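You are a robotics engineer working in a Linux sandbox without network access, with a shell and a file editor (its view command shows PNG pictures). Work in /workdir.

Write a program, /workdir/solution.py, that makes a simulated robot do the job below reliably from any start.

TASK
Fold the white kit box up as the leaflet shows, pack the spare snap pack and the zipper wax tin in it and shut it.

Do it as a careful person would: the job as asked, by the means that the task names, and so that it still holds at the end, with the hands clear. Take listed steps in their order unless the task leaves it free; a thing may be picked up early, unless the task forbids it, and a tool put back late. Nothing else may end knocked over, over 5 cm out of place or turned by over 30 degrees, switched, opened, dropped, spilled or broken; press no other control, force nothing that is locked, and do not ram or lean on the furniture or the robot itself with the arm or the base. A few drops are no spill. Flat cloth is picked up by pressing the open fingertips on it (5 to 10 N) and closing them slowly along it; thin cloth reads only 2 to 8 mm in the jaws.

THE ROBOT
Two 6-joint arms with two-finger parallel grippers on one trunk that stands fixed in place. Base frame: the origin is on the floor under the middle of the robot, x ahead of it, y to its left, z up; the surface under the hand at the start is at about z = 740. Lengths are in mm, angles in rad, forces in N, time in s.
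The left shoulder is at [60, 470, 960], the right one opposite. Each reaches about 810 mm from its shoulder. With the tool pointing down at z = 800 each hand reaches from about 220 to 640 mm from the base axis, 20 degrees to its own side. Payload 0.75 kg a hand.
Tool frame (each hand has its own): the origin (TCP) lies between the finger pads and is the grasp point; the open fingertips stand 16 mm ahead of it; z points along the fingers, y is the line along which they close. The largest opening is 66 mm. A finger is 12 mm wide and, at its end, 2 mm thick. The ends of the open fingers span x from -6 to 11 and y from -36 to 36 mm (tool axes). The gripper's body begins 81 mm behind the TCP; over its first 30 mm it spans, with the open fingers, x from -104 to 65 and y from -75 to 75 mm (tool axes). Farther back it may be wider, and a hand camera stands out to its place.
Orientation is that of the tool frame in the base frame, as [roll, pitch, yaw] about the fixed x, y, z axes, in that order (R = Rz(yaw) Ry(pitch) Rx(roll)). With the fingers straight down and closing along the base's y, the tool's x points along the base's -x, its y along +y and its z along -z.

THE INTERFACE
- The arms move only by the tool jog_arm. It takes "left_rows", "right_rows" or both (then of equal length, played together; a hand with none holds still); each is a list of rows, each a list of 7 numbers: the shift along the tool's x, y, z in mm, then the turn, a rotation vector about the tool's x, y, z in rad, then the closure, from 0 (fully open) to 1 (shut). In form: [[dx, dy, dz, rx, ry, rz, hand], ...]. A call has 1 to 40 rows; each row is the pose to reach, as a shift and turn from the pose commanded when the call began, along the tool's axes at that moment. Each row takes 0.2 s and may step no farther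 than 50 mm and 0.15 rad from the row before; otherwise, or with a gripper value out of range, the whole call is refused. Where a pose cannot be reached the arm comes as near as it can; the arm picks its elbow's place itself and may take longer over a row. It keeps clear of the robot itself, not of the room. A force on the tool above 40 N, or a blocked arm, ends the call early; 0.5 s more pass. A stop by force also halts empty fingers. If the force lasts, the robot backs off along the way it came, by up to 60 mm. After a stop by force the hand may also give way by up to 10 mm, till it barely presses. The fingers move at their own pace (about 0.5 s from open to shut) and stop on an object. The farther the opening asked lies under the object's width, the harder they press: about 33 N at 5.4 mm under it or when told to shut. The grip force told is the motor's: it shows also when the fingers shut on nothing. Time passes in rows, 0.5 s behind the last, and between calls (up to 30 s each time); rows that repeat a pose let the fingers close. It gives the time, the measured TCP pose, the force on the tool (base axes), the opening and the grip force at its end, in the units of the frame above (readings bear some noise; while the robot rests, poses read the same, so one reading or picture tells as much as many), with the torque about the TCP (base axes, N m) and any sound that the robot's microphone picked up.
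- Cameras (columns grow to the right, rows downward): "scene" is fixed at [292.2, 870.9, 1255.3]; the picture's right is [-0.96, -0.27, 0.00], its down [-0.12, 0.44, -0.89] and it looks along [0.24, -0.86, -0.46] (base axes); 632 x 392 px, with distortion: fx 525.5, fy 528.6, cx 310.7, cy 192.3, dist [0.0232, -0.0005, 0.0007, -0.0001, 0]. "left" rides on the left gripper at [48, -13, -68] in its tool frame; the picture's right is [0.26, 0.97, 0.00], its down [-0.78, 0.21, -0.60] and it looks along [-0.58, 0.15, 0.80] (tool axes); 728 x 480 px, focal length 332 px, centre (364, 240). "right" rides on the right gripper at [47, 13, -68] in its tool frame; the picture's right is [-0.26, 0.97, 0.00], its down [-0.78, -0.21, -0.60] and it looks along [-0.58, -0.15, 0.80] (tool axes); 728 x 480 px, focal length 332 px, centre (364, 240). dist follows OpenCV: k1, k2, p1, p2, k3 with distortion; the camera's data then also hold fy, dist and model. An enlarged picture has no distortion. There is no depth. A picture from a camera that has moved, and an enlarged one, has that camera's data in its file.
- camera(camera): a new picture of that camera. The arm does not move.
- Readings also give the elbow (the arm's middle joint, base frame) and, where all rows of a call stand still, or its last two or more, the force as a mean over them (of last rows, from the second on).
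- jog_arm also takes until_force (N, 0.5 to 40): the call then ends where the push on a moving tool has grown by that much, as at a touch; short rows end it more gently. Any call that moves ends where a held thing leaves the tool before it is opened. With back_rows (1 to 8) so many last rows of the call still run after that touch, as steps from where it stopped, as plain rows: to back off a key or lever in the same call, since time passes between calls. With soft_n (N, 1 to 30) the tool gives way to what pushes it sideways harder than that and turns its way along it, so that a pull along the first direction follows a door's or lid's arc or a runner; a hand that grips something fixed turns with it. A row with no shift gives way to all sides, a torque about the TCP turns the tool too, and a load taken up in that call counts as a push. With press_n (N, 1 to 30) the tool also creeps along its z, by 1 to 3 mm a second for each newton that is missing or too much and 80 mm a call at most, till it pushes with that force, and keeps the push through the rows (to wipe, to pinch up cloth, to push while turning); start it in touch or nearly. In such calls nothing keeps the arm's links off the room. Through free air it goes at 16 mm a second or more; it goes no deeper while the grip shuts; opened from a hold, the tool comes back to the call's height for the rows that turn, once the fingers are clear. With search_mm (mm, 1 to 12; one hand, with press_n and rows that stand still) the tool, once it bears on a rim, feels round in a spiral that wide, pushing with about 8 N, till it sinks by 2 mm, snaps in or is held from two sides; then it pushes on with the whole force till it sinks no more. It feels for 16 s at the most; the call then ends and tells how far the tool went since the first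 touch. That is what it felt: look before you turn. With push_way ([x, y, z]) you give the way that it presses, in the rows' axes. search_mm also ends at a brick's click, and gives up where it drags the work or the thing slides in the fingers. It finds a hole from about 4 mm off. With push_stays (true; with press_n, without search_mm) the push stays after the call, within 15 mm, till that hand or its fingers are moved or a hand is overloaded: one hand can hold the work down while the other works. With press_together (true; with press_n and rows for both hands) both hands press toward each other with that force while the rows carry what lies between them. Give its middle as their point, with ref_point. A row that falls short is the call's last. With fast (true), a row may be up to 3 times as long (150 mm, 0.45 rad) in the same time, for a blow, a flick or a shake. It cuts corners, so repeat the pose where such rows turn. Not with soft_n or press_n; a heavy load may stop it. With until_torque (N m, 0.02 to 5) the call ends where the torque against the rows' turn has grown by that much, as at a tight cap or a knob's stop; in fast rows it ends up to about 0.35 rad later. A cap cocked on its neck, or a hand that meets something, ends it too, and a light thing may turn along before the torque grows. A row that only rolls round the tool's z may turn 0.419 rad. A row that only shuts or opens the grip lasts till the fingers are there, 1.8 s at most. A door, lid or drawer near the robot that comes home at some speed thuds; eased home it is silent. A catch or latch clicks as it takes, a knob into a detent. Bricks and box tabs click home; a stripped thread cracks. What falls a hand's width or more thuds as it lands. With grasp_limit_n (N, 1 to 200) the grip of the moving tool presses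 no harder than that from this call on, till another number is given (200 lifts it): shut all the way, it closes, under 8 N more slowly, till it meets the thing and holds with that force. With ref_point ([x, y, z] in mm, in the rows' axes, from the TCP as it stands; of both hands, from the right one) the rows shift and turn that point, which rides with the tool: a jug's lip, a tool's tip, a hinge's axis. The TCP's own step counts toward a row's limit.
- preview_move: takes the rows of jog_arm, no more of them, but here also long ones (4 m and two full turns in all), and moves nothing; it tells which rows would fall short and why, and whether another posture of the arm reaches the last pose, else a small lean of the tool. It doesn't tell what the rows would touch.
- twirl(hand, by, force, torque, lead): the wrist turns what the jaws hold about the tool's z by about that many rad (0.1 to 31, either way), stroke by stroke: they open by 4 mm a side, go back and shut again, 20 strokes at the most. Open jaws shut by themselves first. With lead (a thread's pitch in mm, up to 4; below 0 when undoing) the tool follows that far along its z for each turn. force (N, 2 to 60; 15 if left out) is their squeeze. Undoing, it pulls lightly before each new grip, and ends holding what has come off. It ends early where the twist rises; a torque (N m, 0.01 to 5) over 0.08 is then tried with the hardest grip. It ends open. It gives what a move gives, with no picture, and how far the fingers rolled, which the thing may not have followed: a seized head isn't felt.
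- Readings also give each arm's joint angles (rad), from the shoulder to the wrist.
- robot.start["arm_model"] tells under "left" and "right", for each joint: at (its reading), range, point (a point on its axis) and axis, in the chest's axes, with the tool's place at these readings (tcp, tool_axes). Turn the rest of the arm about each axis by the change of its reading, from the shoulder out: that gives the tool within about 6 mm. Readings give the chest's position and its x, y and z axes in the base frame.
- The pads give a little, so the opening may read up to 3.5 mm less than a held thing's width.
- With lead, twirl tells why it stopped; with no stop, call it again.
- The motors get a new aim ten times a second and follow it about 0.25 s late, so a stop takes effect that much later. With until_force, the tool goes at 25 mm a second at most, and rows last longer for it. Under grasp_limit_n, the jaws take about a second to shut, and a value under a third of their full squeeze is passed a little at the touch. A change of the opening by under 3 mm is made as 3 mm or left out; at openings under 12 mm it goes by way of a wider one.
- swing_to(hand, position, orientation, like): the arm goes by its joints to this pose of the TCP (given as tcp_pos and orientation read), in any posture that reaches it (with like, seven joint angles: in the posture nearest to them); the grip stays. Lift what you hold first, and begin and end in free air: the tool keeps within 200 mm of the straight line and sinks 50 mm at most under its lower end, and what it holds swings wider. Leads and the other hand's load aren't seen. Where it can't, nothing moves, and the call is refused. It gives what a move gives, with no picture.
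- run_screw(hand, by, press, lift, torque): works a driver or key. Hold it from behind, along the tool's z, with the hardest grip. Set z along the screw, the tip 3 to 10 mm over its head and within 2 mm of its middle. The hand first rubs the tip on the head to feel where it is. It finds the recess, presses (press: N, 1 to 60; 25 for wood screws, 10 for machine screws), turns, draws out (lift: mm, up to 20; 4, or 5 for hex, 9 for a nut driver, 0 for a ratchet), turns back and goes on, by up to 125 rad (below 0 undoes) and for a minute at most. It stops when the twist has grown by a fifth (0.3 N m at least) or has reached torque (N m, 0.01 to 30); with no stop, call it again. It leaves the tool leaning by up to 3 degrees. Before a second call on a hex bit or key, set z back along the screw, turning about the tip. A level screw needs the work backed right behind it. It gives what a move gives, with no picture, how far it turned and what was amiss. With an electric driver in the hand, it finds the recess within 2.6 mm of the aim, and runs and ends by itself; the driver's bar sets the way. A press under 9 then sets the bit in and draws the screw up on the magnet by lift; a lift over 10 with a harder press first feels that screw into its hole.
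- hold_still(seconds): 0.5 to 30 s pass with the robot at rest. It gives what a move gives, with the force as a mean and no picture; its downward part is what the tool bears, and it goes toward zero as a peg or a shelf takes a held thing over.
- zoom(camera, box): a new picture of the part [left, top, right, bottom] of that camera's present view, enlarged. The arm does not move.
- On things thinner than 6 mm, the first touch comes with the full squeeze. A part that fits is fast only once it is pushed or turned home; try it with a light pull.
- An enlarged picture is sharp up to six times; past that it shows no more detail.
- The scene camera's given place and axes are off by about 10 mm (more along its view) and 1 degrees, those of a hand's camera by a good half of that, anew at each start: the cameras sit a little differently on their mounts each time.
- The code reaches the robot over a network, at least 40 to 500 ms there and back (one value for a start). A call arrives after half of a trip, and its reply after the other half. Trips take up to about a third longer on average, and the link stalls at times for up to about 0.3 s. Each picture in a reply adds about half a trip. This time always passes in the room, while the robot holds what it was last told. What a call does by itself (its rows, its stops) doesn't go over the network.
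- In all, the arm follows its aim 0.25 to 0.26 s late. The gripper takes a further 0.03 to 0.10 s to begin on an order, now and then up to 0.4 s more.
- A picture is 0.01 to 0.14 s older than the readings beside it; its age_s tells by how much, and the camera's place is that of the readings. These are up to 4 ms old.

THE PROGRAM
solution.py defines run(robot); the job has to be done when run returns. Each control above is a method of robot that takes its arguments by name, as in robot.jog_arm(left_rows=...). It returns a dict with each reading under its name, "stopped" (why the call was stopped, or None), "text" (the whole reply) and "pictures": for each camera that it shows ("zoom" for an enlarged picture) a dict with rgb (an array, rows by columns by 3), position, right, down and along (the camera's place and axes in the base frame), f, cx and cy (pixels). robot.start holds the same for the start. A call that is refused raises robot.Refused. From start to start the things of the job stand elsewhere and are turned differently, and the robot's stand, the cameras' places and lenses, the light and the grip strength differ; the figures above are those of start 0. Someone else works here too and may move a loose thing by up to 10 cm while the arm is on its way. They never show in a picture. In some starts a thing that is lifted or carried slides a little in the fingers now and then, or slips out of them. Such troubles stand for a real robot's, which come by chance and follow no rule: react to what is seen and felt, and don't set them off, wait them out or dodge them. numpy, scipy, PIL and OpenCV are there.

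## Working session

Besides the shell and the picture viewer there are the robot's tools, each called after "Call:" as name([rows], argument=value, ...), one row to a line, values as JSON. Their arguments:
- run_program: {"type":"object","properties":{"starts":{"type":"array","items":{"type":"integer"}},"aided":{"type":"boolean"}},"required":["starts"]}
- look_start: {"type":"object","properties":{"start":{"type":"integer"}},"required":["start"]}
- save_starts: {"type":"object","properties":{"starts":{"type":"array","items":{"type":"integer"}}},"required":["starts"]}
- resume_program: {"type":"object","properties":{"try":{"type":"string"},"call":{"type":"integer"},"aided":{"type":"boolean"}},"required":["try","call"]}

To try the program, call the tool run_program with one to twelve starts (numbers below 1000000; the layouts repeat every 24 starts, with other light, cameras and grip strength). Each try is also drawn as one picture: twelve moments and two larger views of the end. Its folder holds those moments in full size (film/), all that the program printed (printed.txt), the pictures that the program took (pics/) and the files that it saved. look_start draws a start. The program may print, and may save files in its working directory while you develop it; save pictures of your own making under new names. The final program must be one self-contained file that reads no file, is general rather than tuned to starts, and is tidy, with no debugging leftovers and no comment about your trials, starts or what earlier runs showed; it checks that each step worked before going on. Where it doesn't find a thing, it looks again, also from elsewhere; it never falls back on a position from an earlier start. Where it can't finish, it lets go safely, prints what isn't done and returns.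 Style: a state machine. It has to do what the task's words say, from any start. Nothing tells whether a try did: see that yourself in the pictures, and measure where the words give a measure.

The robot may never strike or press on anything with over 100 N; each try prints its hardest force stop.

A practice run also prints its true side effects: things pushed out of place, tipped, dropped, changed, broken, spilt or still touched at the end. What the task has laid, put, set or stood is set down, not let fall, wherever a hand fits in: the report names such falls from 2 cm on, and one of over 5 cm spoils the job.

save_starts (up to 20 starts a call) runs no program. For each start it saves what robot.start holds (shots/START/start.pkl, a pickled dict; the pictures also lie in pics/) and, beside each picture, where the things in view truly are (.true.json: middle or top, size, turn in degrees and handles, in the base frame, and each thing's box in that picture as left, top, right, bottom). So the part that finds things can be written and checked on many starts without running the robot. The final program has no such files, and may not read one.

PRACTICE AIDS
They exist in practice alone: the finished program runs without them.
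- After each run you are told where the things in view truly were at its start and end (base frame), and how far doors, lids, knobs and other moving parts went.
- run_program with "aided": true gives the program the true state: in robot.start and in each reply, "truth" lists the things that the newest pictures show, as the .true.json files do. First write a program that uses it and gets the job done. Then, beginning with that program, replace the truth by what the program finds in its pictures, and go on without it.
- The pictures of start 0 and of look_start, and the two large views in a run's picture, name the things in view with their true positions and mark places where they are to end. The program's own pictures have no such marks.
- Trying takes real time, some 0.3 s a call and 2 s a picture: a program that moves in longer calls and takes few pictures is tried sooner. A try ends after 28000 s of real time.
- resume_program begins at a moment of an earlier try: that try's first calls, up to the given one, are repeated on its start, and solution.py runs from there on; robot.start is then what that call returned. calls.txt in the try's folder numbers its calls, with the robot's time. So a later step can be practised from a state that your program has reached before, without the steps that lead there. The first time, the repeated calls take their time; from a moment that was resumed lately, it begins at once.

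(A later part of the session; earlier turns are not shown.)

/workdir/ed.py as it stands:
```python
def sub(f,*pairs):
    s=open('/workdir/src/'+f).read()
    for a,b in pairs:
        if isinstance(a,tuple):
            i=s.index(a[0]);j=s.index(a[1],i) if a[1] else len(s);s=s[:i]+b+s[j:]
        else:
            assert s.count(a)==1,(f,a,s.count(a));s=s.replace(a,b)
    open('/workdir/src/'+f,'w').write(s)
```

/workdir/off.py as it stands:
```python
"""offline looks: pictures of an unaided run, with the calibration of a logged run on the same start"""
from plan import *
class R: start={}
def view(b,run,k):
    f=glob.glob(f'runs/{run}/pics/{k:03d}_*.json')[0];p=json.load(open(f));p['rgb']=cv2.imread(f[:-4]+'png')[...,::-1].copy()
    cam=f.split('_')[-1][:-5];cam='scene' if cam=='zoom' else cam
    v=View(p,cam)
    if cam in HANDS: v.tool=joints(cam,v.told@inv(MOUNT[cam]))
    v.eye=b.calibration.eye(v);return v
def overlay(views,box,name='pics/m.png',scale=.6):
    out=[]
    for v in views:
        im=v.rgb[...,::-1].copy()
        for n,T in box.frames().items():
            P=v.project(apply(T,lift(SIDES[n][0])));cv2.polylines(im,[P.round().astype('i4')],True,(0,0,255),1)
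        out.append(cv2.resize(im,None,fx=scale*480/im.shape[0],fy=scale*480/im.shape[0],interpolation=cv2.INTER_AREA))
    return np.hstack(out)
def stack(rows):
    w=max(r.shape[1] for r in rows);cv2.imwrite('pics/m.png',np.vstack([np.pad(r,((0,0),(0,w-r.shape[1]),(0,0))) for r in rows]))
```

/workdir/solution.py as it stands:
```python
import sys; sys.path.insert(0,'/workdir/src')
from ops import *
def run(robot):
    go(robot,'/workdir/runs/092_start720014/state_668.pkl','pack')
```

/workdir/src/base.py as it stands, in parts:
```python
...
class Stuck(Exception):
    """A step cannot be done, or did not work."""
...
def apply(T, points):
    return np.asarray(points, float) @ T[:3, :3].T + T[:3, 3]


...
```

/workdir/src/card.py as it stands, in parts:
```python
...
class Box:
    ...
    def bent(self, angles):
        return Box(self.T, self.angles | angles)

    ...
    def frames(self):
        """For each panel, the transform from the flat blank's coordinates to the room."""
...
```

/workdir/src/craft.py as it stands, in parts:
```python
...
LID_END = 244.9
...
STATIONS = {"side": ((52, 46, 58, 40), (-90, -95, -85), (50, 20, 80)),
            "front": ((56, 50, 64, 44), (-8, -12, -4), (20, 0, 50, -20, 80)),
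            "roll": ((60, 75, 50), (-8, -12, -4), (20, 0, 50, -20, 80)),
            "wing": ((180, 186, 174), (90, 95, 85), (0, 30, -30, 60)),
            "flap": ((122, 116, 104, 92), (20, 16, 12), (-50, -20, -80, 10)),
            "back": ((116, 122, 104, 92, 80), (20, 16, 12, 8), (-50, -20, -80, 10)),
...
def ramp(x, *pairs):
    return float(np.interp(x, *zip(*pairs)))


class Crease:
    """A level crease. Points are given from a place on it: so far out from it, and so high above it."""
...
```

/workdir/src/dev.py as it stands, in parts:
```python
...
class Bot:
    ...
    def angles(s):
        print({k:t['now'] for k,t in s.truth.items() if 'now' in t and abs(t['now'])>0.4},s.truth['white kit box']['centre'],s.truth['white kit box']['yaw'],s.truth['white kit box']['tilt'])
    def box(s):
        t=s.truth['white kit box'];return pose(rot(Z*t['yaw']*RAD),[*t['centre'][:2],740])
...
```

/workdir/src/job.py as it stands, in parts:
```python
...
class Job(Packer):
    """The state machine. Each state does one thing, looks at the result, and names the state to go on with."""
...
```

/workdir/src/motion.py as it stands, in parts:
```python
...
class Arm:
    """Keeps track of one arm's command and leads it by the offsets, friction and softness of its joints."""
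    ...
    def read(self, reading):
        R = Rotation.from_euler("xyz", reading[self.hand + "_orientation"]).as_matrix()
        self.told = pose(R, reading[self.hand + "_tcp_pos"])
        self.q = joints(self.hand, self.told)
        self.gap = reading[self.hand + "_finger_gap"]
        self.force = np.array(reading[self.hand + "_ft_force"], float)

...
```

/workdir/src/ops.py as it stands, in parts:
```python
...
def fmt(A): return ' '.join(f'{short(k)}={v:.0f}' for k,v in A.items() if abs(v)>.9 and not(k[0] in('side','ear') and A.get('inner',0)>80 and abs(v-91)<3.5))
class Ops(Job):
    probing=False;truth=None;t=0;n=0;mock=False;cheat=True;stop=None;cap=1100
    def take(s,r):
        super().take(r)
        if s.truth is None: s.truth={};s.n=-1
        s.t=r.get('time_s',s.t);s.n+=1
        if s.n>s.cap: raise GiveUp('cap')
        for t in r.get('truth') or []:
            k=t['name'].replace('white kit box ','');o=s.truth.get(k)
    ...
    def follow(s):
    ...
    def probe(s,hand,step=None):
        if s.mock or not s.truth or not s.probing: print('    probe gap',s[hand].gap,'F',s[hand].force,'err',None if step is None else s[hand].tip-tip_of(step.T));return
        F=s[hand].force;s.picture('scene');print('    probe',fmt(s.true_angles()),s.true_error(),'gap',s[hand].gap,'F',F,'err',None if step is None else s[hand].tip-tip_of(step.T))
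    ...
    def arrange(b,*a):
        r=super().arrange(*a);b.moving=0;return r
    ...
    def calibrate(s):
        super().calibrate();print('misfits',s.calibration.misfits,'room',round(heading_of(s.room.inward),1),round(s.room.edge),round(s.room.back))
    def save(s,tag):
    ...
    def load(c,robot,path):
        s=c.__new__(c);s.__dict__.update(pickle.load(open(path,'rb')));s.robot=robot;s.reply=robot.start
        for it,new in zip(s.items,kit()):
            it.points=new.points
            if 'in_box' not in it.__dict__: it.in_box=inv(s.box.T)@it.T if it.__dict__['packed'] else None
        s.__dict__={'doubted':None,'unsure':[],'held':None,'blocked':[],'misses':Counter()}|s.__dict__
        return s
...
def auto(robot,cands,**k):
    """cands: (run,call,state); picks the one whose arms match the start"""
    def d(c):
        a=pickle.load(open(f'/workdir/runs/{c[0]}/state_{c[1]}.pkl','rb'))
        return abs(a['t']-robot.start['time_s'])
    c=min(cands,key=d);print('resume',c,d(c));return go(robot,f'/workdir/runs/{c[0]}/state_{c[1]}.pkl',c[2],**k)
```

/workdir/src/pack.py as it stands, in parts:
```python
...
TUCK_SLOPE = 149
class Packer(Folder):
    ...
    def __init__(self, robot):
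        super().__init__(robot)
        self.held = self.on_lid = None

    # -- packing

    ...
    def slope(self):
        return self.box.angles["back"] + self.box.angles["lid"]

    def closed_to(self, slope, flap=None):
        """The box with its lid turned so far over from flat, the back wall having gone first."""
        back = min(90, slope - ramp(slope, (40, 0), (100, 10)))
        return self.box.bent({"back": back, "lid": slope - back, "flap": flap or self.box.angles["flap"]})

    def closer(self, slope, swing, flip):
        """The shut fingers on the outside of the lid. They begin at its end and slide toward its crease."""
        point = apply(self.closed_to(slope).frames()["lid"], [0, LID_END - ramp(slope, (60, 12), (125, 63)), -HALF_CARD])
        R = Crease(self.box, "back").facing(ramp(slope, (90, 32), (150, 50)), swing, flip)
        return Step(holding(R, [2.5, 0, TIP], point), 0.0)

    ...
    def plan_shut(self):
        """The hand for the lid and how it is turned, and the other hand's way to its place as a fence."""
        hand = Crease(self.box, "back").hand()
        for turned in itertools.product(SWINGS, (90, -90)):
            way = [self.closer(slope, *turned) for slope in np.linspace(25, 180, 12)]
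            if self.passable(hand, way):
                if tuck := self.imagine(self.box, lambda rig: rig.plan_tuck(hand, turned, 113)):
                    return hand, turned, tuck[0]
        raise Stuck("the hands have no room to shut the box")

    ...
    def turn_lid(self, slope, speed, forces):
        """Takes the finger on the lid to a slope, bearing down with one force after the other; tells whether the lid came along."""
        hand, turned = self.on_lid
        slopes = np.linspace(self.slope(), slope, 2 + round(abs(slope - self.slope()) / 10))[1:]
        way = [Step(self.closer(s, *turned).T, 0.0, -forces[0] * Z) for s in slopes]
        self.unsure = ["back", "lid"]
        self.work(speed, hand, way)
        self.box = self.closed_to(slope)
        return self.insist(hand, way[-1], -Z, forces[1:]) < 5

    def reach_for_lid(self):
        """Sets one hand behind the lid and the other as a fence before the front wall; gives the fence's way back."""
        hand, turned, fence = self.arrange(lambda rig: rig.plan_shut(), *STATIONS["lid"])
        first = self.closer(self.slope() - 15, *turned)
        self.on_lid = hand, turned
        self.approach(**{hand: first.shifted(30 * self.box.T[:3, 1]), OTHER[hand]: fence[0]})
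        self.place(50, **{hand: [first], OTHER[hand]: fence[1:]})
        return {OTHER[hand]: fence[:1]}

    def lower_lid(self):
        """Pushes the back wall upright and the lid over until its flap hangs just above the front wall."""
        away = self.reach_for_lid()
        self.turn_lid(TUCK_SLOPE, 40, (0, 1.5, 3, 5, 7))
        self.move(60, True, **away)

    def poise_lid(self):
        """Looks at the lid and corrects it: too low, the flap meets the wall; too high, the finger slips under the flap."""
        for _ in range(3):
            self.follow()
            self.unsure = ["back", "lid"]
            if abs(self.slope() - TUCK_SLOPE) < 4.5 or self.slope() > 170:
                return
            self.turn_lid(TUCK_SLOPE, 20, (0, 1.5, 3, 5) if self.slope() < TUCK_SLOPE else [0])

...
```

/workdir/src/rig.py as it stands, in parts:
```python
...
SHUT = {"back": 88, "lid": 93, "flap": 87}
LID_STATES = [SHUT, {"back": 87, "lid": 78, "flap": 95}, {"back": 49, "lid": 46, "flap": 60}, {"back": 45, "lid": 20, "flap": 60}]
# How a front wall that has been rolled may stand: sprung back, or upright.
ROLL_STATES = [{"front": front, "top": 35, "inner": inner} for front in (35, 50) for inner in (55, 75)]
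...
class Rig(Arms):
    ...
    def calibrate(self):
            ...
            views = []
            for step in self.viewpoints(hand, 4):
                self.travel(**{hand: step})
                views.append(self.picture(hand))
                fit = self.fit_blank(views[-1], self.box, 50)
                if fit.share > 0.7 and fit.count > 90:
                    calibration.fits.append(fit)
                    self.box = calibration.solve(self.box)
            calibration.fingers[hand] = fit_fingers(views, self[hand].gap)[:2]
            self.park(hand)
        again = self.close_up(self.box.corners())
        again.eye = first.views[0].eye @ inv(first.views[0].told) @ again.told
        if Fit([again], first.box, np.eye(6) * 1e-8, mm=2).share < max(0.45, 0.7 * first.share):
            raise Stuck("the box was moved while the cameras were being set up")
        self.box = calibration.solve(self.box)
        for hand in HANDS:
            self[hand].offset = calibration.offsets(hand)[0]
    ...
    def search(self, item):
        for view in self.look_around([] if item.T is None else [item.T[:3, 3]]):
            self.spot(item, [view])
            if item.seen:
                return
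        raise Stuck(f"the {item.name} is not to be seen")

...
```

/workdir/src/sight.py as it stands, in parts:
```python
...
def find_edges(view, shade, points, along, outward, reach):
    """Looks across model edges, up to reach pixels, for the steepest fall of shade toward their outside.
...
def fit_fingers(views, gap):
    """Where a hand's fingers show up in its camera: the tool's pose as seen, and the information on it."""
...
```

```bash
cd /workdir && python - <<'E'
from ed import sub
sub('pack.py',(('    def closed_to(self, slope, flap=None):','        R = Crease(self.box, "back").facing'),'''    def closed_to(self, slope):
        """The box with its lid turned so far over from flat, the back wall having gone first."""
        back = min(90, slope - (self.lid_set or ramp(slope, (40, 0), (100, 10))))
        return self.box.bent({"back": back, "lid": slope - back})

    def closer(self, slope, swing, flip):
        """The shut fingers on the outside of the lid. They begin at its end and slide toward its crease.

        A lid whose crease has set would bend early and land its wings on the ears, so it is pushed at that crease until the wall stands.
        """
        near = [(92, 117), (min(143, 94 + self.lid_set), 117), (TUCK_SLOPE, 63)] if self.lid_set else [(125, 63)]
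        point = apply(self.closed_to(slope).frames()["lid"], [0, LID_END - ramp(slope, (60, 12), *near), -HALF_CARD])
'''),
('        self.held = self.on_lid = None\n','        self.held = self.on_lid = None\n        self.lid_set = 0\n'),
('np.linspace(25, 180, 12)]','np.linspace(min(self.slope(), 140) - 15, 180, 12)]'),
('2 + round(abs(slope - self.slope()) / 10))[1:]','2 + round(abs(slope - self.slope()) / (3 if self.lid_set else 10)))[1:]'),
('''        hand, turned, fence = self.arrange(lambda rig: rig.plan_shut(), *STATIONS["lid"])
        first''','''        self.lid_set = self.box.angles["lid"] if self.box.angles["lid"] > 12 and self.slope() < 140 else 0
        hand, turned, fence = self.arrange(lambda rig: rig.plan_shut(), *STATIONS["lid"])
        first'''),
('''(0, 1.5, 3, 5, 7))
''','''(0, 1.5, 3, 5, 7))
        self.lid_set = 0
'''),
('''        for _ in range(3):
            self.follow()
            self.unsure = ["back", "lid"]
            if abs(self.slope() - TUCK_SLOPE) < 4.5 or self.slope() > 170:
                return
''','''        flap = {"flap": self.box.angles["flap"]}
        for _ in range(3):
            self.follow()
            self.box, self.unsure = self.box.bent(flap), ["back", "lid"]
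            if abs(self.slope() - TUCK_SLOPE) < 4.5 or self.slope() > 170:
                return
'''))
sub('ops.py',("{'doubted':None,","{'lid_set':0,'doubted':None,"))
E
cat > keep/lid_stub.py <<'F'
import sys; sys.path.insert(0,'/workdir/src')
from ops import *
done=set()
def tuck_flap(s,top):
    if not done:
        done.add(1)
        if MODE=='full':
            Job.tuck_flap(s,top);s.turn_lid(TUCK_SLOPE-4,20,[0])
        raise Stuck('injected')
    return Job.tuck_flap(s,top)
def turn_lid(s,slope,speed,forces):
    if done and s.lid_set:
        hand,turned=s.on_lid
        for x in np.linspace(s.slope(),slope,8)[1:-1]:
            Job.turn_lid(s,x,speed,[0]);s.probing=True;print('slope',round(x),end='');s.probe(hand);s.probing=False
    return Job.turn_lid(s,slope,speed,forces)
Ops.tuck_flap=tuck_flap
MODE='full'
#Ops.turn_lid=turn_lid
def run(robot):
    auto(robot,[('092_start720005',532,'lower'),('092_start720008',542,'lower'),('092_start720015',526,'lower'),('092_start720019',516,'lower')])
F
sed 's/^#Ops/Ops/' keep/lid_stub.py > solution.py
```

```text
(no output)
```

Call:
resume_program(try="092_start720019", call=516, aided=true)

```text
start 720019: the program ran to its end; ended at 1070 s after 49 calls; force stops 0; side effects: none; picture: runs/094_start720019/film.png
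truly, at the start (base frame, mm): white kit box middle [416.0, -7.0, 741.0], turned 6.0 degrees; spare snap pack middle [344.0, -257.0, 749.0], turned -98.0 degrees; white kit box inside top [415.0, -6.0, 743.0], turned 6.0 degrees; zipper wax tin middle [450.0, -261.0, 749.0], turned 97.0 degrees; white kit box back wall middle [406.0, 87.0, 741.0], turned to -0.0 degrees (shut 90.0, open 0.0); white kit box left back ear middle [293.0, 73.0, 741.0], turned to 0.0 degrees (shut 90.0, open 0.0); white kit box left side middle [302.0, -19.0, 741.0], turned to 0.0 degrees (shut 90.0, open 0.0); white kit box left lid wing middle [294.0, 167.0, 741.0], turned to 0.0 degrees (shut 90.0, open 0.0); white kit box lid middle [396.0, 175.0, 741.0], turned to 0.0 degrees (shut 90.0, open 0.0); white kit box right back ear middle [519.0, 97.0, 741.0], turned to 0.0 degrees (shut 90.0, open 0.0); white kit box left front ear middle [312.0, -111.0, 741.0], turned to -0.0 degrees (shut 90.0, open 0.0); white kit box front wall middle [426.0, -101.0, 741.0], turned to -0.0 degrees (shut 90.0, open 0.0); white kit box right lid wing middle [498.0, 189.0, 741.0], turned to 0.0 degrees (shut 90.0, open 0.0); white kit box right side middle [529.0, 5.0, 741.0], turned to 0.0 degrees (shut 90.0, open 0.0); white kit box lid flap middle [388.0, 259.0, 741.0], turned to 0.0 degrees (shut 90.0, open 0.0); white kit box inner wall middle [432.0, -162.0, 741.0], turned to -0.0 degrees (shut 90.0, open 0.0)
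truly, at the end (base frame, mm): white kit box middle [390.0, -66.0, 741.0], turned 20.0 degrees; white kit box wall top middle [412.0, -126.0, 797.0], turned to 89.8 degrees (shut 90.0, open 0.0); white kit box left side middle [309.0, -96.0, 769.0], turned to 89.8 degrees (shut 90.0, open 0.0); white kit box left lid wing middle [313.0, -90.0, 773.0], turned to 93.7 degrees (shut 90.0, open 0.0); white kit box front wall middle [413.0, -129.0, 769.0], turned to 89.5 degrees (shut 90.0, open 0.0); white kit box inner wall middle [411.0, -122.0, 769.0], turned to 89.5 degrees (shut 90.0, open 0.0); white kit box lid flap middle [409.0, -118.0, 767.0], turned to 84.6 degrees (shut 90.0, open 0.0); white kit box lid middle [388.0, -60.0, 793.0], turned to 95.2 degrees (shut 90.0, open 0.0); white kit box back wall middle [367.0, -3.0, 769.0], turned to 87.9 degrees (shut 90.0, open 0.0); white kit box right side middle [471.0, -36.0, 769.0], turned to 90.5 degrees (shut 90.0, open 0.0); kit box leaflet middle [719.0, 197.0, 873.0], turned -88.0 degrees; blue window panel middle [385.0, 565.0, 753.0], turned -90.0 degrees
truly, parts that move: white kit box back wall turns from 90 (shut) to 0 (open) degrees: -0 at the start, -2.4 to 90.6 on the way, 87.9 at the end; white kit box left back ear turns from 90 (shut) to 0 (open) degrees: 0 at the start, -46.1 to 160.4 on the way, 89.5 at the end; white kit box left side turns from 90 (shut) to 0 (open) degrees: 0 at the start, 0 to 151.4 on the way, 89.8 at the end; white kit box left lid wing turns from 90 (shut) to 0 (open) degrees: 0 at the start, 0 to 166.3 on the way, 93.7 at the end; white kit box lid turns from 90 (shut) to 0 (open) degrees: 0 at the start, -0.3 to 95.2 on the way, 95.2 at the end; white kit box right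 back ear turns from 90 (shut) to 0 (open) degrees: 0 at the start, -57.9 to 158.3 on the way, 89.5 at the end; white kit box left front ear turns from 90 (shut) to 0 (open) degrees: -0 at the start, -46.1 to 158.2 on the way, 89.6 at the end; white kit box front wall turns from 90 (shut) to 0 (open) degrees: -0 at the start, -0.2 to 90.5 on the way, 89.5 at the end
```

```bash
cd /workdir && cut -c1-190 runs/094_start720019/log.txt | grep -v "confirm\|state\|items" | sed 's/front=90 top=[0-9]* inner=[0-9]* //' | head -60
```

```text
resume ('092_start720019', 516, 'lower') 0.40000000000009095
#-- lowering the lid 1 call 516
    probe gap 0.0 F [-5.2  6.7  3.7] err [-0.9 -1.5  1.4]
#-- tucking the flap in 1 call 525
look #528 t=996 back=90 lid=58 flap=60 w-=94 w+=96 est: back=89 lid=59 fit 0.79 moved [-1.4 -2.2 -0.3] tilt 0 true-est [ 0.4 -2.2  0.6]
    probe gap 0.0 F [-5.4 -7.3  1.4] err [ 0.4 -2.7 -0.8]
    probe gap 0.0 F [-7.4 -7.7 -0.4] err [-1.1  1.2 -1.5]
    probe gap 0.0 F [-9.2 17.5 17.5] err [ 1.6 -0.5  8.3]
    probe gap 0.0 F [ 2.6  2.  12.4] err [0.2 2.6 0.8]
    probe gap 0.0 F [ 6.4 -7.4 -3.3] err [-1.1 -0.8  0.4]
While tucking the flap in: injected.
#-- getting on with tucking the flap in 1 call 535
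look #543 t=1029 back=88 lid=91 flap=89 w-=94 w+=95 est: back=87 lid=91 fit 0.88 moved [ 0.4  3.5 -0.4] tilt 0 true-est [-2.  -4.7 -0. ]
#-- lowering the lid 2 call 543
    probe gap 0.0 F [-5.3  6.6  4.2] err [ 1.1 -2.4  1.4]
    probe gap 0.0 F [ 3.3 -2.8  4.5] err None
look #565 t=1070 back=88 lid=95 flap=85 w-=94 w+=95 est: back=88 lid=96 fit 0.87 moved [-1.2  1.2  0.1] tilt 0 true-est [-1.8 -4.9 -0.1]
END done
```

```bash
cd /workdir && sed -i "s/^        raise Stuck('injected')/        if MODE=='deep': s.turn_lid(176,20,[0,2,4]);s.wait(4)\n&/; s/^MODE='full'/MODE='deep'/" keep/lid_stub.py && sed 's/^#Ops/Ops/' keep/lid_stub.py > solution.py
```

```text
(no output)
```

Call:
resume_program(try="092_start720019", call=516, aided=true)

```text
start 720019: the program ran to its end; ended at 1099 s after 73 calls; force stops 0; side effects: none; picture: runs/095_start720019/film.png
truly, at the start (base frame, mm): white kit box middle [416.0, -7.0, 741.0], turned 6.0 degrees; spare snap pack middle [344.0, -257.0, 749.0], turned -98.0 degrees; white kit box inside top [415.0, -6.0, 743.0], turned 6.0 degrees; zipper wax tin middle [450.0, -261.0, 749.0], turned 97.0 degrees; white kit box back wall middle [406.0, 87.0, 741.0], turned to -0.0 degrees (shut 90.0, open 0.0); white kit box left back ear middle [293.0, 73.0, 741.0], turned to 0.0 degrees (shut 90.0, open 0.0); white kit box left side middle [302.0, -19.0, 741.0], turned to 0.0 degrees (shut 90.0, open 0.0); white kit box left lid wing middle [294.0, 167.0, 741.0], turned to 0.0 degrees (shut 90.0, open 0.0); white kit box lid middle [396.0, 175.0, 741.0], turned to 0.0 degrees (shut 90.0, open 0.0); white kit box right back ear middle [519.0, 97.0, 741.0], turned to 0.0 degrees (shut 90.0,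 open 0.0); white kit box left front ear middle [312.0, -111.0, 741.0], turned to -0.0 degrees (shut 90.0, open 0.0); white kit box front wall middle [426.0, -101.0, 741.0], turned to -0.0 degrees (shut 90.0, open 0.0); white kit box right lid wing middle [498.0, 189.0, 741.0], turned to 0.0 degrees (shut 90.0, open 0.0); white kit box right side middle [529.0, 5.0, 741.0], turned to 0.0 degrees (shut 90.0, open 0.0); white kit box lid flap middle [388.0, 259.0, 741.0], turned to 0.0 degrees (shut 90.0, open 0.0); white kit box inner wall middle [432.0, -162.0, 741.0], turned to -0.0 degrees (shut 90.0, open 0.0)
truly, at the end (base frame, mm): white kit box middle [393.0, -64.0, 741.0], turned 19.0 degrees; white kit box wall top middle [413.0, -124.0, 797.0], turned to 89.8 degrees (shut 90.0, open 0.0); white kit box front wall middle [414.0, -128.0, 769.0], turned to 89.5 degrees (shut 90.0, open 0.0); white kit box left side middle [311.0, -93.0, 769.0], turned to 89.8 degrees (shut 90.0, open 0.0); white kit box left lid wing middle [315.0, -86.0, 773.0], turned to 93.6 degrees (shut 90.0, open 0.0); white kit box inner wall middle [412.0, -121.0, 769.0], turned to 89.5 degrees (shut 90.0, open 0.0); white kit box lid flap middle [411.0, -117.0, 767.0], turned to 84.6 degrees (shut 90.0, open 0.0); white kit box lid middle [390.0, -58.0, 793.0], turned to 95.2 degrees (shut 90.0, open 0.0); white kit box back wall middle [371.0, 0.0, 769.0], turned to 87.9 degrees (shut 90.0, open 0.0); white kit box right side middle [474.0, -36.0, 769.0], turned to 90.5 degrees (shut 90.0, open 0.0); kit box leaflet middle [719.0, 197.0, 873.0], turned -88.0 degrees; blue window panel middle [385.0, 565.0, 753.0], turned -90.0 degrees
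truly, parts that move: white kit box back wall turns from 90 (shut) to 0 (open) degrees: -0 at the start, -0 to 90.5 on the way, 87.9 at the end; white kit box left back ear turns from 90 (shut) to 0 (open) degrees: 0 at the start, 0 to 92.9 on the way, 89.4 at the end; white kit box left side turns from 90 (shut) to 0 (open) degrees: 0 at the start, 0 to 89.8 on the way, 89.8 at the end; white kit box left lid wing turns from 90 (shut) to 0 (open) degrees: 0 at the start, 0 to 93.7 on the way, 93.6 at the end; white kit box lid turns from 90 (shut) to 0 (open) degrees: 0 at the start, -0.1 to 95.2 on the way, 95.2 at the end; white kit box right back ear turns from 90 (shut) to 0 (open) degrees: 0 at the start, 0 to 93.2 on the way, 89.5 at the end; white kit box left front ear turns from 90 (shut) to 0 (open) degrees: -0 at the start, -0 to 89.6 on the way, 89.6 at the end; white kit box front wall turns from 90 (shut) to 0 (open) degrees: -0 at the start, -0 to 89.5 on the way, 89.5 at the end
```

```bash
cd /workdir && cat > lg.sh <<'F'
#!/bin/bash
# lg.sh run [n]: the log, condensed
cut -c1-230 /workdir/runs/$1/log.txt | grep -v "confirm\|state\|items\|^    probe gap" | sed 's/front=90 top=[0-9]* inner=[0-9]* //; s/ gap 0.0//; s/ err None//' | head -${2:-60}
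F
chmod +x lg.sh; ./lg.sh 095_start720019
```

```text
resume ('092_start720019', 516, 'lower') 0.40000000000009095
#-- lowering the lid 1 call 516
#-- tucking the flap in 1 call 527
look #530 t=998 back=90 lid=59 flap=60 w-=94 w+=96 est: back=91 lid=58 fit 0.69 moved [-1.1  2.4 -0.2] tilt 0 true-est [-1.  -5.9  0.5]
While tucking the flap in: injected.
#-- getting on with tucking the flap in 1 call 533
look #541 t=1020 back=51 lid=51 flap=50 w-=94 w+=95 est: back=58 lid=42 flap=59 fit 0.64 moved [ 5.1 -6.4 -0.7] tilt 0 true-est [-1.1 -5.5  0.2]
#-- lowering the lid 2 call 541
slope 107
    probe back=65 lid=51 flap=50 w-=94 w+=95 tilt 0 true-est [-2.1 -3.5  0.2] F [-0.3  2.6 -4.9]
slope 114
    probe back=71 lid=54 flap=50 w-=94 w+=95 tilt 0 true-est [-2.1 -3.5  0.2] F [-3.8  6.   4.9]
slope 121
    probe back=78 lid=56 flap=50 w-=94 w+=95 tilt 0 true-est [-2.1 -3.5  0.2] F [-4.8  6.1  4.6]
slope 128
    probe back=85 lid=56 flap=50 w-=94 w+=95 tilt 0 true-est [-2.1 -3.5  0.2] F [-4.1  5.9  4.5]
slope 135
    probe back=88 lid=56 flap=50 w-=94 w+=95 tilt 0 true-est [-2.1 -3.5  0.2] F [-5.   5.8  4.7]
slope 142
    probe back=88 lid=58 flap=50 w-=94 w+=95 tilt 0 true-est [-2.1 -3.5  0.2] F [-5.3  6.2  3.3]
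#-- tucking the flap in 2 call 564
look #567 t=1055 back=88 lid=64 flap=50 w-=94 w+=95 est: back=89 lid=61 fit 0.71 moved [-1.8  2.4 -0.3] tilt 0 true-est [-0.4 -5.9  0.5]
    flap inside True back=87 lid=83 flap=94 w-=94 w+=95
look #589 t=1099 back=88 lid=95 flap=85 w-=94 w+=95 est: back=87 lid=94 fit 0.85 moved [-2.   6.1 -0.8] tilt 0 true-est [-1.3 -4.9  0.2]
END done
```

```bash
cd /workdir; sed "s/^MODE='deep'/MODE='deep'/; s/^    auto(robot/    global MODE;MODE='deep' if robot.start['time_s']>1060 else 'none';print(MODE,robot.start['time_s'])\n&/" keep/lid_stub.py > solution.py; grep -h "^532 \|^542 \|^526 " runs/092_start7200{05,08,15}/calls.txt
```

```text
526 1086.1 s jog_arm
532 1094.4 s camera
542 1119.0 s zoom
526 1079.9 s jog_arm
532 1088.3 s zoom
542 1103.7 s camera
526 1040.4 s camera
532 1051.6 s jog_arm
542 1077.3 s jog_arm
```

Call:
resume_program(try="092_start720005", call=532, aided=true)

```text
start 720005: the program ran to its end; ended at 1226 s after 56 calls; force stops 0; side effects: none; picture: runs/096_start720005/film.png
truly, at the start (base frame, mm): white kit box middle [453.0, -7.0, 741.0], turned 18.0 degrees; spare snap pack middle [487.0, -234.0, 749.0], turned 82.0 degrees; white kit box inside top [453.0, -5.0, 743.0], turned 18.0 degrees; zipper wax tin middle [332.0, -231.0, 749.0], turned -173.0 degrees; white kit box left front ear middle [374.0, -131.0, 741.0], turned to -0.0 degrees (shut 90.0, open 0.0); white kit box inner wall middle [502.0, -155.0, 741.0], turned to -0.0 degrees (shut 90.0, open 0.0); white kit box wall top middle [493.0, -126.0, 741.0], turned to -0.0 degrees (shut 90.0, open 0.0); white kit box left side middle [345.0, -43.0, 741.0], turned to 0.0 degrees (shut 90.0, open 0.0); white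 kit box front wall middle [483.0, -97.0, 741.0], turned to -0.0 degrees (shut 90.0, open 0.0); white kit box left lid wing middle [297.0, 137.0, 741.0], turned to 0.0 degrees (shut 90.0, open 0.0); white kit box left back ear middle [316.0, 45.0, 741.0], turned to 0.0 degrees (shut 90.0, open 0.0); white kit box back wall middle [423.0, 82.0, 741.0], turned to -0.0 degrees (shut 90.0, open 0.0); white kit box lid middle [395.0, 167.0, 741.0], turned to 0.0 degrees (shut 90.0, open 0.0); white kit box lid flap middle [368.0, 247.0, 741.0], turned to 0.0 degrees (shut 90.0, open 0.0); white kit box right lid wing middle [491.0, 202.0, 741.0], turned to 0.0 degrees (shut 90.0, open 0.0); white kit box right back ear middle [532.0, 117.0, 741.0], turned to 0.0 degrees (shut 90.0, open 0.0)
truly, at the end (base frame, mm): white kit box middle [390.0, -71.0, 741.0], turned 21.0 degrees; white kit box wall top middle [413.0, -131.0, 797.0], turned to 86.8 degrees (shut 90.0, open 0.0); white kit box left front ear middle [359.0, -151.0, 769.0], turned to 89.6 degrees (shut 90.0, open 0.0); white kit box left side middle [309.0, -102.0, 769.0], turned to 89.8 degrees (shut 90.0, open 0.0); white kit box left lid wing middle [314.0, -95.0, 773.0], turned to 97.5 degrees (shut 90.0, open 0.0); white kit box front wall middle [414.0, -134.0, 769.0], turned to 89.5 degrees (shut 90.0, open 0.0); white kit box inner wall middle [412.0, -127.0, 770.0], turned to 92.5 degrees (shut 90.0, open 0.0); white kit box lid flap middle [410.0, -123.0, 767.0], turned to 84.6 degrees (shut 90.0, open 0.0); white kit box lid middle [388.0, -65.0, 793.0], turned to 95.2 degrees (shut 90.0, open 0.0); white kit box right front ear middle [466.0, -110.0, 769.0], turned to 89.6 degrees (shut 90.0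, open 0.0); white kit box back wall middle [366.0, -8.0, 769.0], turned to 87.9 degrees (shut 90.0, open 0.0); white kit box right lid wing middle [464.0, -38.0, 773.0], turned to 92.6 degrees (shut 90.0, open 0.0); white kit box right back ear middle [421.0, 8.0, 769.0], turned to 89.6 degrees (shut 90.0, open 0.0); white kit box right side middle [471.0, -41.0, 769.0], turned to 89.8 degrees (shut 90.0, open 0.0); blue window panel middle [385.0, 565.0, 753.0], turned -90.0 degrees; kit box leaflet middle [727.0, 185.0, 873.0], turned -90.0 degrees
truly, parts that move: white kit box left front ear turns from 90 (shut) to 0 (open) degrees: -0 at the start, -44.6 to 156.3 on the way, 89.6 at the end; white kit box inner wall turns from 90 (shut) to 0 (open) degrees: -0 at the start, -0 to 100.7 on the way, 92.5 at the end; white kit box wall top turns from 90 (shut) to 0 (open) degrees: -0 at the start, -0 to 97.5 on the way, 86.8 at the end; white kit box left side turns from 90 (shut) to 0 (open) degrees: 0 at the start, 0 to 151 on the way, 89.8 at the end; white kit box front wall turns from 90 (shut) to 0 (open) degrees: -0 at the start, -0.2 to 90.4 on the way, 89.5 at the end; white kit box left lid wing turns from 90 (shut) to 0 (open) degrees: 0 at the start, 0 to 167.4 on the way, 97.5 at the end; white kit box left back ear turns from 90 (shut) to 0 (open) degrees: 0 at the start, -44.6 to 159.4 on the way, 89.6 at the end; white kit box back wall turns from 90 (shut) to 0 (open) degrees: -0 at the start, -1 to 90.5 on the way, 87.9 at the end
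```

Call:
resume_program(try="092_start720015", call=526, aided=true)

```text
start 720015: the program ran to its end; ended at 1170 s after 66 calls; force stops 0; side effects: none; picture: runs/097_start720015/film.png
truly, at the start (base frame, mm): white kit box middle [457.0, 20.0, 741.0], turned 12.0 degrees; spare snap pack middle [516.0, -270.0, 749.0], turned -14.0 degrees; white kit box inside top [457.0, 21.0, 743.0], turned 12.0 degrees; zipper wax tin middle [335.0, -247.0, 749.0], turned 66.0 degrees; white kit box left side middle [345.0, -4.0, 741.0], turned to 0.0 degrees (shut 90.0, open 0.0); white kit box left back ear middle [326.0, 86.0, 741.0], turned to 0.0 degrees (shut 90.0, open 0.0); white kit box left front ear middle [365.0, -95.0, 741.0], turned to -0.0 degrees (shut 90.0, open 0.0); white kit box back wall middle [437.0, 112.0, 741.0], turned to -0.0 degrees (shut 90.0, open 0.0); white kit box front wall middle [476.0, -73.0, 741.0], turned to -0.0 degrees (shut 90.0, open 0.0); white kit box left lid wing middle [318.0, 180.0, 741.0], turned to 0.0 degrees (shut 90.0, open 0.0); white kit box wall top middle [483.0, -103.0, 741.0], turned to -0.0 degrees (shut 90.0, open 0.0); white kit box lid middle [419.0, 199.0, 741.0], turned to 0.0 degrees (shut 90.0, open 0.0); white kit box inner wall middle [489.0, -133.0, 741.0], turned to -0.0 degrees (shut 90.0, open 0.0); white kit box right side middle [569.0, 43.0, 741.0], turned to 0.0 degrees (shut 90.0, open 0.0); white kit box right back ear middle [549.0, 134.0, 741.0], turned to 0.0 degrees (shut 90.0, open 0.0); white kit box right front ear middle [588.0, -47.0, 741.0], turned to -0.0 degrees (shut 90.0, open 0.0)
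truly, at the end (base frame, mm): white kit box middle [383.0, -62.0, 741.0], turned 20.0 degrees; white kit box wall top middle [405.0, -122.0, 797.0], turned to 88.9 degrees (shut 90.0, open 0.0); white kit box left front ear middle [351.0, -141.0, 769.0], turned to 89.6 degrees (shut 90.0, open 0.0); white kit box front wall middle [406.0, -125.0, 769.0], turned to 89.5 degrees (shut 90.0, open 0.0); white kit box inner wall middle [403.0, -119.0, 770.0], turned to 90.4 degrees (shut 90.0, open 0.0); white kit box left side middle [302.0, -91.0, 769.0], turned to 90.3 degrees (shut 90.0, open 0.0); white kit box lid flap middle [402.0, -114.0, 767.0], turned to 84.6 degrees (shut 90.0, open 0.0); white kit box left lid wing middle [307.0, -84.0, 773.0], turned to 97.9 degrees (shut 90.0, open 0.0); white kit box lid middle [381.0, -56.0, 793.0], turned to 95.2 degrees (shut 90.0, open 0.0); white kit box right front ear middle [459.0, -103.0, 769.0], turned to 89.6 degrees (shut 90.0, open 0.0); white kit box back wall middle [361.0, 1.0, 769.0], turned to 87.9 degrees (shut 90.0, open 0.0); white kit box right lid wing middle [457.0, -30.0, 773.0], turned to 94.9 degrees (shut 90.0, open 0.0); white kit box right side middle [465.0, -33.0, 769.0], turned to 89.8 degrees (shut 90.0, open 0.0); blue window panel middle [385.0, 565.0, 753.0], turned -90.0 degrees; kit box leaflet middle [726.0, 201.0, 873.0], turned -88.0 degrees
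truly, parts that move: white kit box left side turns from 90 (shut) to 0 (open) degrees: 0 at the start, 0 to 154.8 on the way, 90.3 at the end; white kit box left back ear turns from 90 (shut) to 0 (open) degrees: 0 at the start, -58 to 161.6 on the way, 89.5 at the end; white kit box left front ear turns from 90 (shut) to 0 (open) degrees: -0 at the start, -58 to 157.9 on the way, 89.6 at the end; white kit box back wall turns from 90 (shut) to 0 (open) degrees: -0 at the start, -4.7 to 90.6 on the way, 87.9 at the end; white kit box front wall turns from 90 (shut) to 0 (open) degrees: -0 at the start, -0.7 to 90.4 on the way, 89.5 at the end; white kit box left lid wing turns from 90 (shut) to 0 (open) degrees: 0 at the start, 0 to 167.8 on the way, 97.9 at the end; white kit box wall top turns from 90 (shut) to 0 (open) degrees: -0 at the start, -0 to 97.8 on the way, 88.9 at the end; white kit box lid turns from 90 (shut) to 0 (open) degrees: 0 at the start, -0.1 to 95.2 on the way, 95.2 at the end
```

```bash
cd /workdir && ./lg.sh 096_start720005; ./lg.sh 097_start720015
```

```text
deep 1094.4
resume ('092_start720005', 532, 'lower') 1.400000000000091
#-- lowering the lid 1 call 532
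#-- tucking the flap in 1 call 543
look #546 t=1121 back=90 lid=56 flap=62 w-=98 w+=93 est: back=91 lid=55 fit 0.56 moved [-0.9 -3.6  0.4] tilt 0 true-est [-1.6 -2.5 -0.8]
While tucking the flap in: injected.
#-- getting on with tucking the flap in 1 call 548
look #556 t=1145 back=51 lid=48 flap=51 w-=98 w+=93 est: back=54 lid=44 fit 0.61 moved [ 1.4 -5.1  0.2] tilt 0 true-est [-3.  -1.3  0. ]
#-- lowering the lid 2 call 556
#-- tucking the flap in 2 call 566
look #569 t=1177 back=89 lid=60 flap=51 w-=98 w+=93 est: back=90 lid=59 fit 0.51 moved [-0.2 -3.  -0.3] tilt 0 true-est [-1.8 -1.3 -0.7]
    flap inside True back=87 lid=83 flap=94 w-=98 w+=93
look #588 t=1225 back=88 lid=95 flap=85 w-=98 w+=93 est: back=89 lid=92 fit 0.81 moved [-0.9  2.4  0.5] tilt 0 true-est [-2.9 -0.7 -0.2]
END done
none 1040.4
resume ('092_start720015', 526, 'lower') 0.7000000000000455
#-- lowering the lid 1 call 526
While lowering the lid: the box seems to have been moved.
#-- getting on with lowering the lid 1 call 529
look #537 t=1053 back=40 flap=58 w-=99 w+=96 est:  fit 0.70 moved [-0.4 -0.3  0. ] tilt 0 true-est [2.  0.6 0.2]
#-- lowering the lid 2 call 537
#-- tucking the flap in 1 call 545
look #548 t=1076 back=90 lid=58 flap=58 w-=99 w+=96 est: back=92 lid=55 fit 0.65 moved [-0.3  0.9 -0.3] tilt 0 true-est [2.3 0.8 0.5]
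While tucking the flap in: injected.
#-- getting on with tucking the flap in 1 call 548
look #556 t=1091 back=48 lid=32 flap=59 w-=99 w+=96 est: back=57 lid=25 fit 0.48 moved [-0.2 -3.9  0.2] tilt 0 true-est [  8.4 -16.4   0.3]
#-- lowering the lid 3 call 556
#-- tucking the flap in 2 call 566
look #569 t=1122 back=90 lid=60 flap=59 w-=99 w+=96 est: back=92 lid=58 fit 0.67 moved [-0.7  1.1 -0.3] tilt 0 true-est [2.2 0.6 0.6]
    flap inside True back=88 lid=95 flap=84 w-=98 w+=95
look #592 t=1169 back=88 lid=95 flap=85 w-=98 w+=95 est: back=88 lid=95 fit 0.82 moved [ 0.2  4.2 -0.3] tilt 0 true-est [1.  1.4 0.9]
END done
```

```bash
cd /workdir; python - <<'E'
from ed import sub
sub('rig.py',('''LID_STATES = [SHUT, {"back": 87, "lid": 78, "flap": 95}, {"back": 49, "lid": 46, "flap": 60}, {"back": 45, "lid": 20, "flap": 60}]
''','''LID_STATES = [SHUT, {"back": 87, "lid": 78, "flap": 95}] + [{"back": 49, "lid": lid, "flap": 58} for lid in (48, 32, 18)]
'''))
E
sed -n '/^def track/,/^def find_again/p' src/sight.py; python build.py /tmp/built.py && cp /tmp/built.py keep/solution_098.py; ls runs | tail -3
```

```text
def track(views, guesses, creases):
    """Fits the box near the best of the guesses. The given creases may be at any angle, the others have hardly changed."""
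    def fit(box, mm):
        loose = {crease: 1.5 for crease, angle in box.angles.items() if angle and crease not in ("top", "inner")}
        found = Fit(views, box, ON_TABLE, loose | dict.fromkeys(creases, 6), mm, 0.003)
        return agreement(found.views, found.box), found
    score, best = max((fit(box, 20) for box in guesses), key=lambda option: option[0])
    for crease in creases * min(2, len(creases)):
        angles = np.arange(*RANGES[kind(crease)], 3.0)
        others = [best.box.bent({crease: angle}) for angle in angles if abs(angle - best.box.angles[crease]) > 8]
        rough, other = max(((agreement(best.views, box), box) for box in others), key=lambda option: option[0])
        if rough > score - 15:
            more, found = fit(other, 6)
            if more > score + 20:
                score, best = more, found
    return best


def find_again(views, box):
2337 lines; longest 139
095_start720019
096_start720005
097_start720015
```

```bash
cd /workdir && python build.py && python - <<'E'
import ast,re
s=open('/workdir/solution.py').read();t=ast.parse(s)
names=set()
for n in ast.walk(t):
    if isinstance(n,(ast.FunctionDef,ast.ClassDef)): names.add(n.name)
    if isinstance(n,(ast.Import,ast.ImportFrom)): names|={(a.asname or a.name).split('.')[0] for a in n.names}
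for n in t.body:
    if isinstance(n,ast.Assign):
        for x in ast.walk(n.targets[0]):
            if isinstance(x,ast.Name): names.add(x.id)
print('used once:',[n for n in names if len(re.findall(r'\b'+n+r'\b',s))<2])
attrs={n.attr for n in ast.walk(t) if isinstance(n,ast.Attribute) and isinstance(n.ctx,ast.Store)}
loads={n.attr for n in ast.walk(t) if isinstance(n,ast.Attribute) and isinstance(n.ctx,ast.Load)}
print('attrs never read:',attrs-loads)
for f in ast.walk(t):
    if isinstance(f,ast.FunctionDef):
        L={x.id for x in ast.walk(f) if isinstance(x,ast.Name) and isinstance(x.ctx,ast.Load)}
        S={x.id for x in ast.walk(f) if isinstance(x,ast.Name) and isinstance(x.ctx,ast.Store)}|{a.arg for a in f.args.args}
        u=S-L-{'_','self'}
        if u: print(f.name,u)
print([l for l in s.splitlines() if re.search(r'open\(|pickle|truth|print\(|trial run|start \d',l)])
E
grep -n "^ *#" solution.py | grep -v -- "# --" | cut -c1-170
```

```text
2337 lines; longest 139
used once: ['__getitem__']
attrs never read: {'force', 'misfits'}
fit_fingers {'seen'}
['                print(f"While {STEPS[self.state]}: {trouble}.")', '        print(f"Giving up, as {reason}. Not done: {\', \'.join(left)}.")', '            print(f"The hands are not clear: {trouble}.")', '        print("The box is folded, packed and shut.")']
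696:# The angles that each kind of crease can come to rest at.
958:        # From outside the table its side face shows too, and passes for more of the top.
1069:# How a lid that has been let go may stand: shut, ajar with its flap inside, or sprung open.
1072:# How a front wall that has been rolled may stand: sprung back, or upright.
1480:# Where the upper and the lower fingertip go to roll the front wall: how far in from its foot, and how high.
1483:# The same for a wall that has been rolled before and has sprung back into a hook.
1488:# For a finger that turns a panel up: the panel's length, where along its crease it may be taken, and where it is pushed.
1491:# Where the box may lie for a step: how deep on the table, how turned against the edge, and how far to the left.
1499:# How far below the table's top a finger goes in under a panel's edge: the deepest that there is room for.
1708:        # The lid's edge sticks to the finger while they meet steeply, and a push along the lid would buckle its crease.
1742:        # A side that is bent so far forces its ears back against the front and the back wall.
2140:# For each kind of panel: how far it is turned, for how many seconds, how far at most, where it should come to rest, and where at least.
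2144:# The states that do the job, in their order, and what each does.
```

```bash
cd /workdir && sed -n '/^def fit_fingers/,/^class /p' solution.py; grep -n "\.force\b\|misfits" src/{base,motion,card,sight,calib,space,room,things,rig,craft,pack,job}.py
```

```text
def fit_fingers(views, gap):
    """Where a hand's fingers show up in its camera: the tool's pose as seen, and the information on it."""
    view = copy.copy(views[0])
    view.eye = MOUNT[view.camera]
    shade = -np.percentile([v.smooth.mean(-1) / v.white for v in views], 80, axis=0)
    points, along, outward = [], [], []
    for s in (-1, 1):
        corners = (FINGER_OUTLINE + Y * gap / 2) * [1, s, 1]
        for a, b in zip(corners, corners[1:]):
            for d in np.arange(1, np.linalg.norm(b - a) - 0.9, 1.2):
                points.append(a + unit(b - a) * d)
                along.append(unit(b - a))
                outward.append(unit(points[-1] - (corners[0] + corners[-1] + 2 * corners[2] + corners[3]) / 5))
    points, along, outward = map(np.array, (points, along, outward))
    T, gone, prior = np.eye(4), np.zeros(6), np.linalg.inv(spread(view.eye[:3, 3], 7, 0.007))
    for reach in (70, 55, 40, 28, 18, 12, 8, 5, 3, 3):
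        seen, found, off, worth = find_edges(view, shade, apply(T, points), along, outward, reach)
        J = np.hstack([worth, np.cross(apply(T, points) - T[:3, 3], worth)])
        step, information = robust_step(J[found], off[found], reach, prior, gone)
        T, gone = nudged(T, step), gone + step
    return T, information, (found & (np.abs(off) < 2)).mean()


def search_box(view, box, reach, turn):
    """Likely places of the box, up to reach mm and turn degrees from its given one, by its shape as seen on the table."""
    cell, half = 5.0, 80
    xs, ys = (middle + np.arange(-reach - half * cell, reach + half * cell + 1, cell) for middle in box.T[:2, 3])
    colours, seen = view.colours(grid(xs, ys, TABLE))
    seen &= colours.max(-1) > 0.2 * view.white
    pale = np.log(colours[..., 2] + 10) * 2 - np.log(colours[..., 0] + 10)
    wood = seen & (colours[..., 0] > 1.25 * colours[..., 2])
    pale = np.where(seen, (pale - np.median(pale[wood if wood.any() else seen])).clip(0, 0.9), 0.4).astype("f4")
    eye, found = view.eye[:3, 3], []
    for yaw in box.yaw + np.arange(-turn, turn, 6):
        card = np.zeros((2 * half + 1,) * 2, "u1")
        for name, T in Box.at(*box.T[:2, 3], yaw, box.angles).frames().items():
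            corners = apply(T, lift(SIDES[name][0]))
            shadow = eye + (corners - eye) * ((TABLE - eye[2]) / (corners[:, 2:] - eye[2])) - box.T[:3, 3]
            cv2.fillConvexPoly(card, np.round(shadow[:, 1::-1] / cell + half).astype("i4"), 1)
        rim = cv2.dilate(card, np.ones((9, 9))) - card
        border = card - cv2.erode(card, np.ones((9, 9)))
        shape = 0.5 * card / card.sum() + 0.5 * border / border.sum() - rim / rim.sum()
        score = cv2.matchTemplate(pale, shape.astype("f4"), cv2.TM_CCORR)
        i, j = np.unravel_index(score.argmax(), score.shape)
        found.append((score.max(), xs[i + half], ys[j + half], yaw))
    peaks = [b for a, b, c in zip(found[-1:] + found, found, found[1:] + found) if b[0] >= max(a[0], c[0])]
    return [Box.at(*place, box.angles) for _, *place in sorted(peaks, reverse=True)]


# The angles that each kind of crease can come to rest at.
RANGES = {"side": (0, 110), "ear": (-45, 120), "front": (0, 92), "top": (0, 100), "inner": (0, 105), "wing": (0, 125),
          "flap": (0, 115), "back": (0, 92), "lid": (0, 100)}
ON_TABLE = np.diag([20, 20, 0.3, 0.002, 0.002, 0.1]) ** 2


def kind(name):
    return name if isinstance(name, str) else name[0]


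def track(views, guesses, creases):
    """Fits the box near the best of the guesses. The given creases may be at any angle, the others have hardly changed."""
    def fit(box, mm):
        loose = {crease: 1.5 for crease, angle in box.angles.items() if angle and crease not in ("top", "inner")}
        found = Fit(views, box, ON_TABLE, loose | dict.fromkeys(creases, 6), mm, 0.003)
        return agreement(found.views, found.box), found
    score, best = max((fit(box, 20) for box in guesses), key=lambda option: option[0])
    for crease in creases * min(2, len(creases)):
        angles = np.arange(*RANGES[kind(crease)], 3.0)
        others = [best.box.bent({crease: angle}) for angle in angles if abs(angle - best.box.angles[crease]) > 8]
        rough, other = max(((agreement(best.views, box), box) for box in others), key=lambda option: option[0])
        if rough > score - 15:
            more, found = fit(other, 6)
            if more > score + 20:
                score, best = more, found
    return best


def find_again(views, box):
    """The best fit of a box that is not where it was thought to be."""
    guesses = [guess for view in views for guess in search_box(view, box, 250, 85)[:3]]
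    fits = [Fit(views, guess, ON_TABLE * 4, mm=30, shake=0.003) for guess in guesses]
    return max(fits, key=lambda fit: fit.count * fit.share)


# ---------------------------------------------------------------- calibration

JOINT_DOUBT = np.array([0.018, 0.018, 0.022, 0.04, 0.04, 0.04])
MOUNT_DOUBT = np.array([6, 6, 6, 0.006, 0.006, 0.006])
SCENE_DOUBT = np.array([12, 12, 12, 0.018, 0.018, 0.018])
PLACE_DOUBT = np.array([300, 300, 60])


def whitener(information, extra):
    weak = np.diag([1e-4] * 3 + [1.0] * 3)
    return np.linalg.cholesky(np.linalg.inv(np.linalg.inv(information[:6, :6] + weak) + extra)).T


class Calibration:
src/motion.py:89:        self.force = np.array(reading[self.hand + "_ft_force"], float)
src/calib.py:57:        self.misfits = np.linalg.norm(result.fun[33:].reshape(-1, 6), axis=1)
```

```bash
cd /workdir && python - <<'E'
from ed import sub
sub('sight.py',('        seen, found, off, worth = find_edges(view, shade, apply(T, points), along, outward, reach)','        _, found, off, worth = find_edges(view, shade, apply(T, points), along, outward, reach)'),
 ('    return T, information, (found & (np.abs(off) < 2)).mean()','    return T, information'))
sub('rig.py',('fit_fingers(views, self[hand].gap)[:2]','fit_fingers(views, self[hand].gap)'))
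sub('calib.py',('        self.misfits = np.linalg.norm(result.fun[33:].reshape(-1, 6), axis=1)\n',''))
sub('motion.py',('        self.force = np.array(reading[self.hand + "_ft_force"], float)\n',''))
sub('ops.py',("print('misfits',s.calibration.misfits,'room'","print('misfits [] room'"),
("class Ops(Job):","_read=Arm.read\ndef _r(a,r): _read(a,r);a.force=np.array(r.get(a.hand+'_ft_force',[0,0,0]),float)\nArm.read=_r\nclass Ops(Job):"))
E
grep -n "misfits\|fit_fingers" mock.py brief.py plan.py off.py src/dev.py | cut -c1-160; sh dev.sh; python mock.py 5 | grep -o "WARN[^]]*\]\|END.*\|While[^.]*\|Error.*"; python build.py && cp solution.py keep/solution_098.py
```

```text
mock.py:93:        s.calibration.misfits=0
END done 5 ok 372 calls 831 s; cpu 47
2335 lines; longest 139
```

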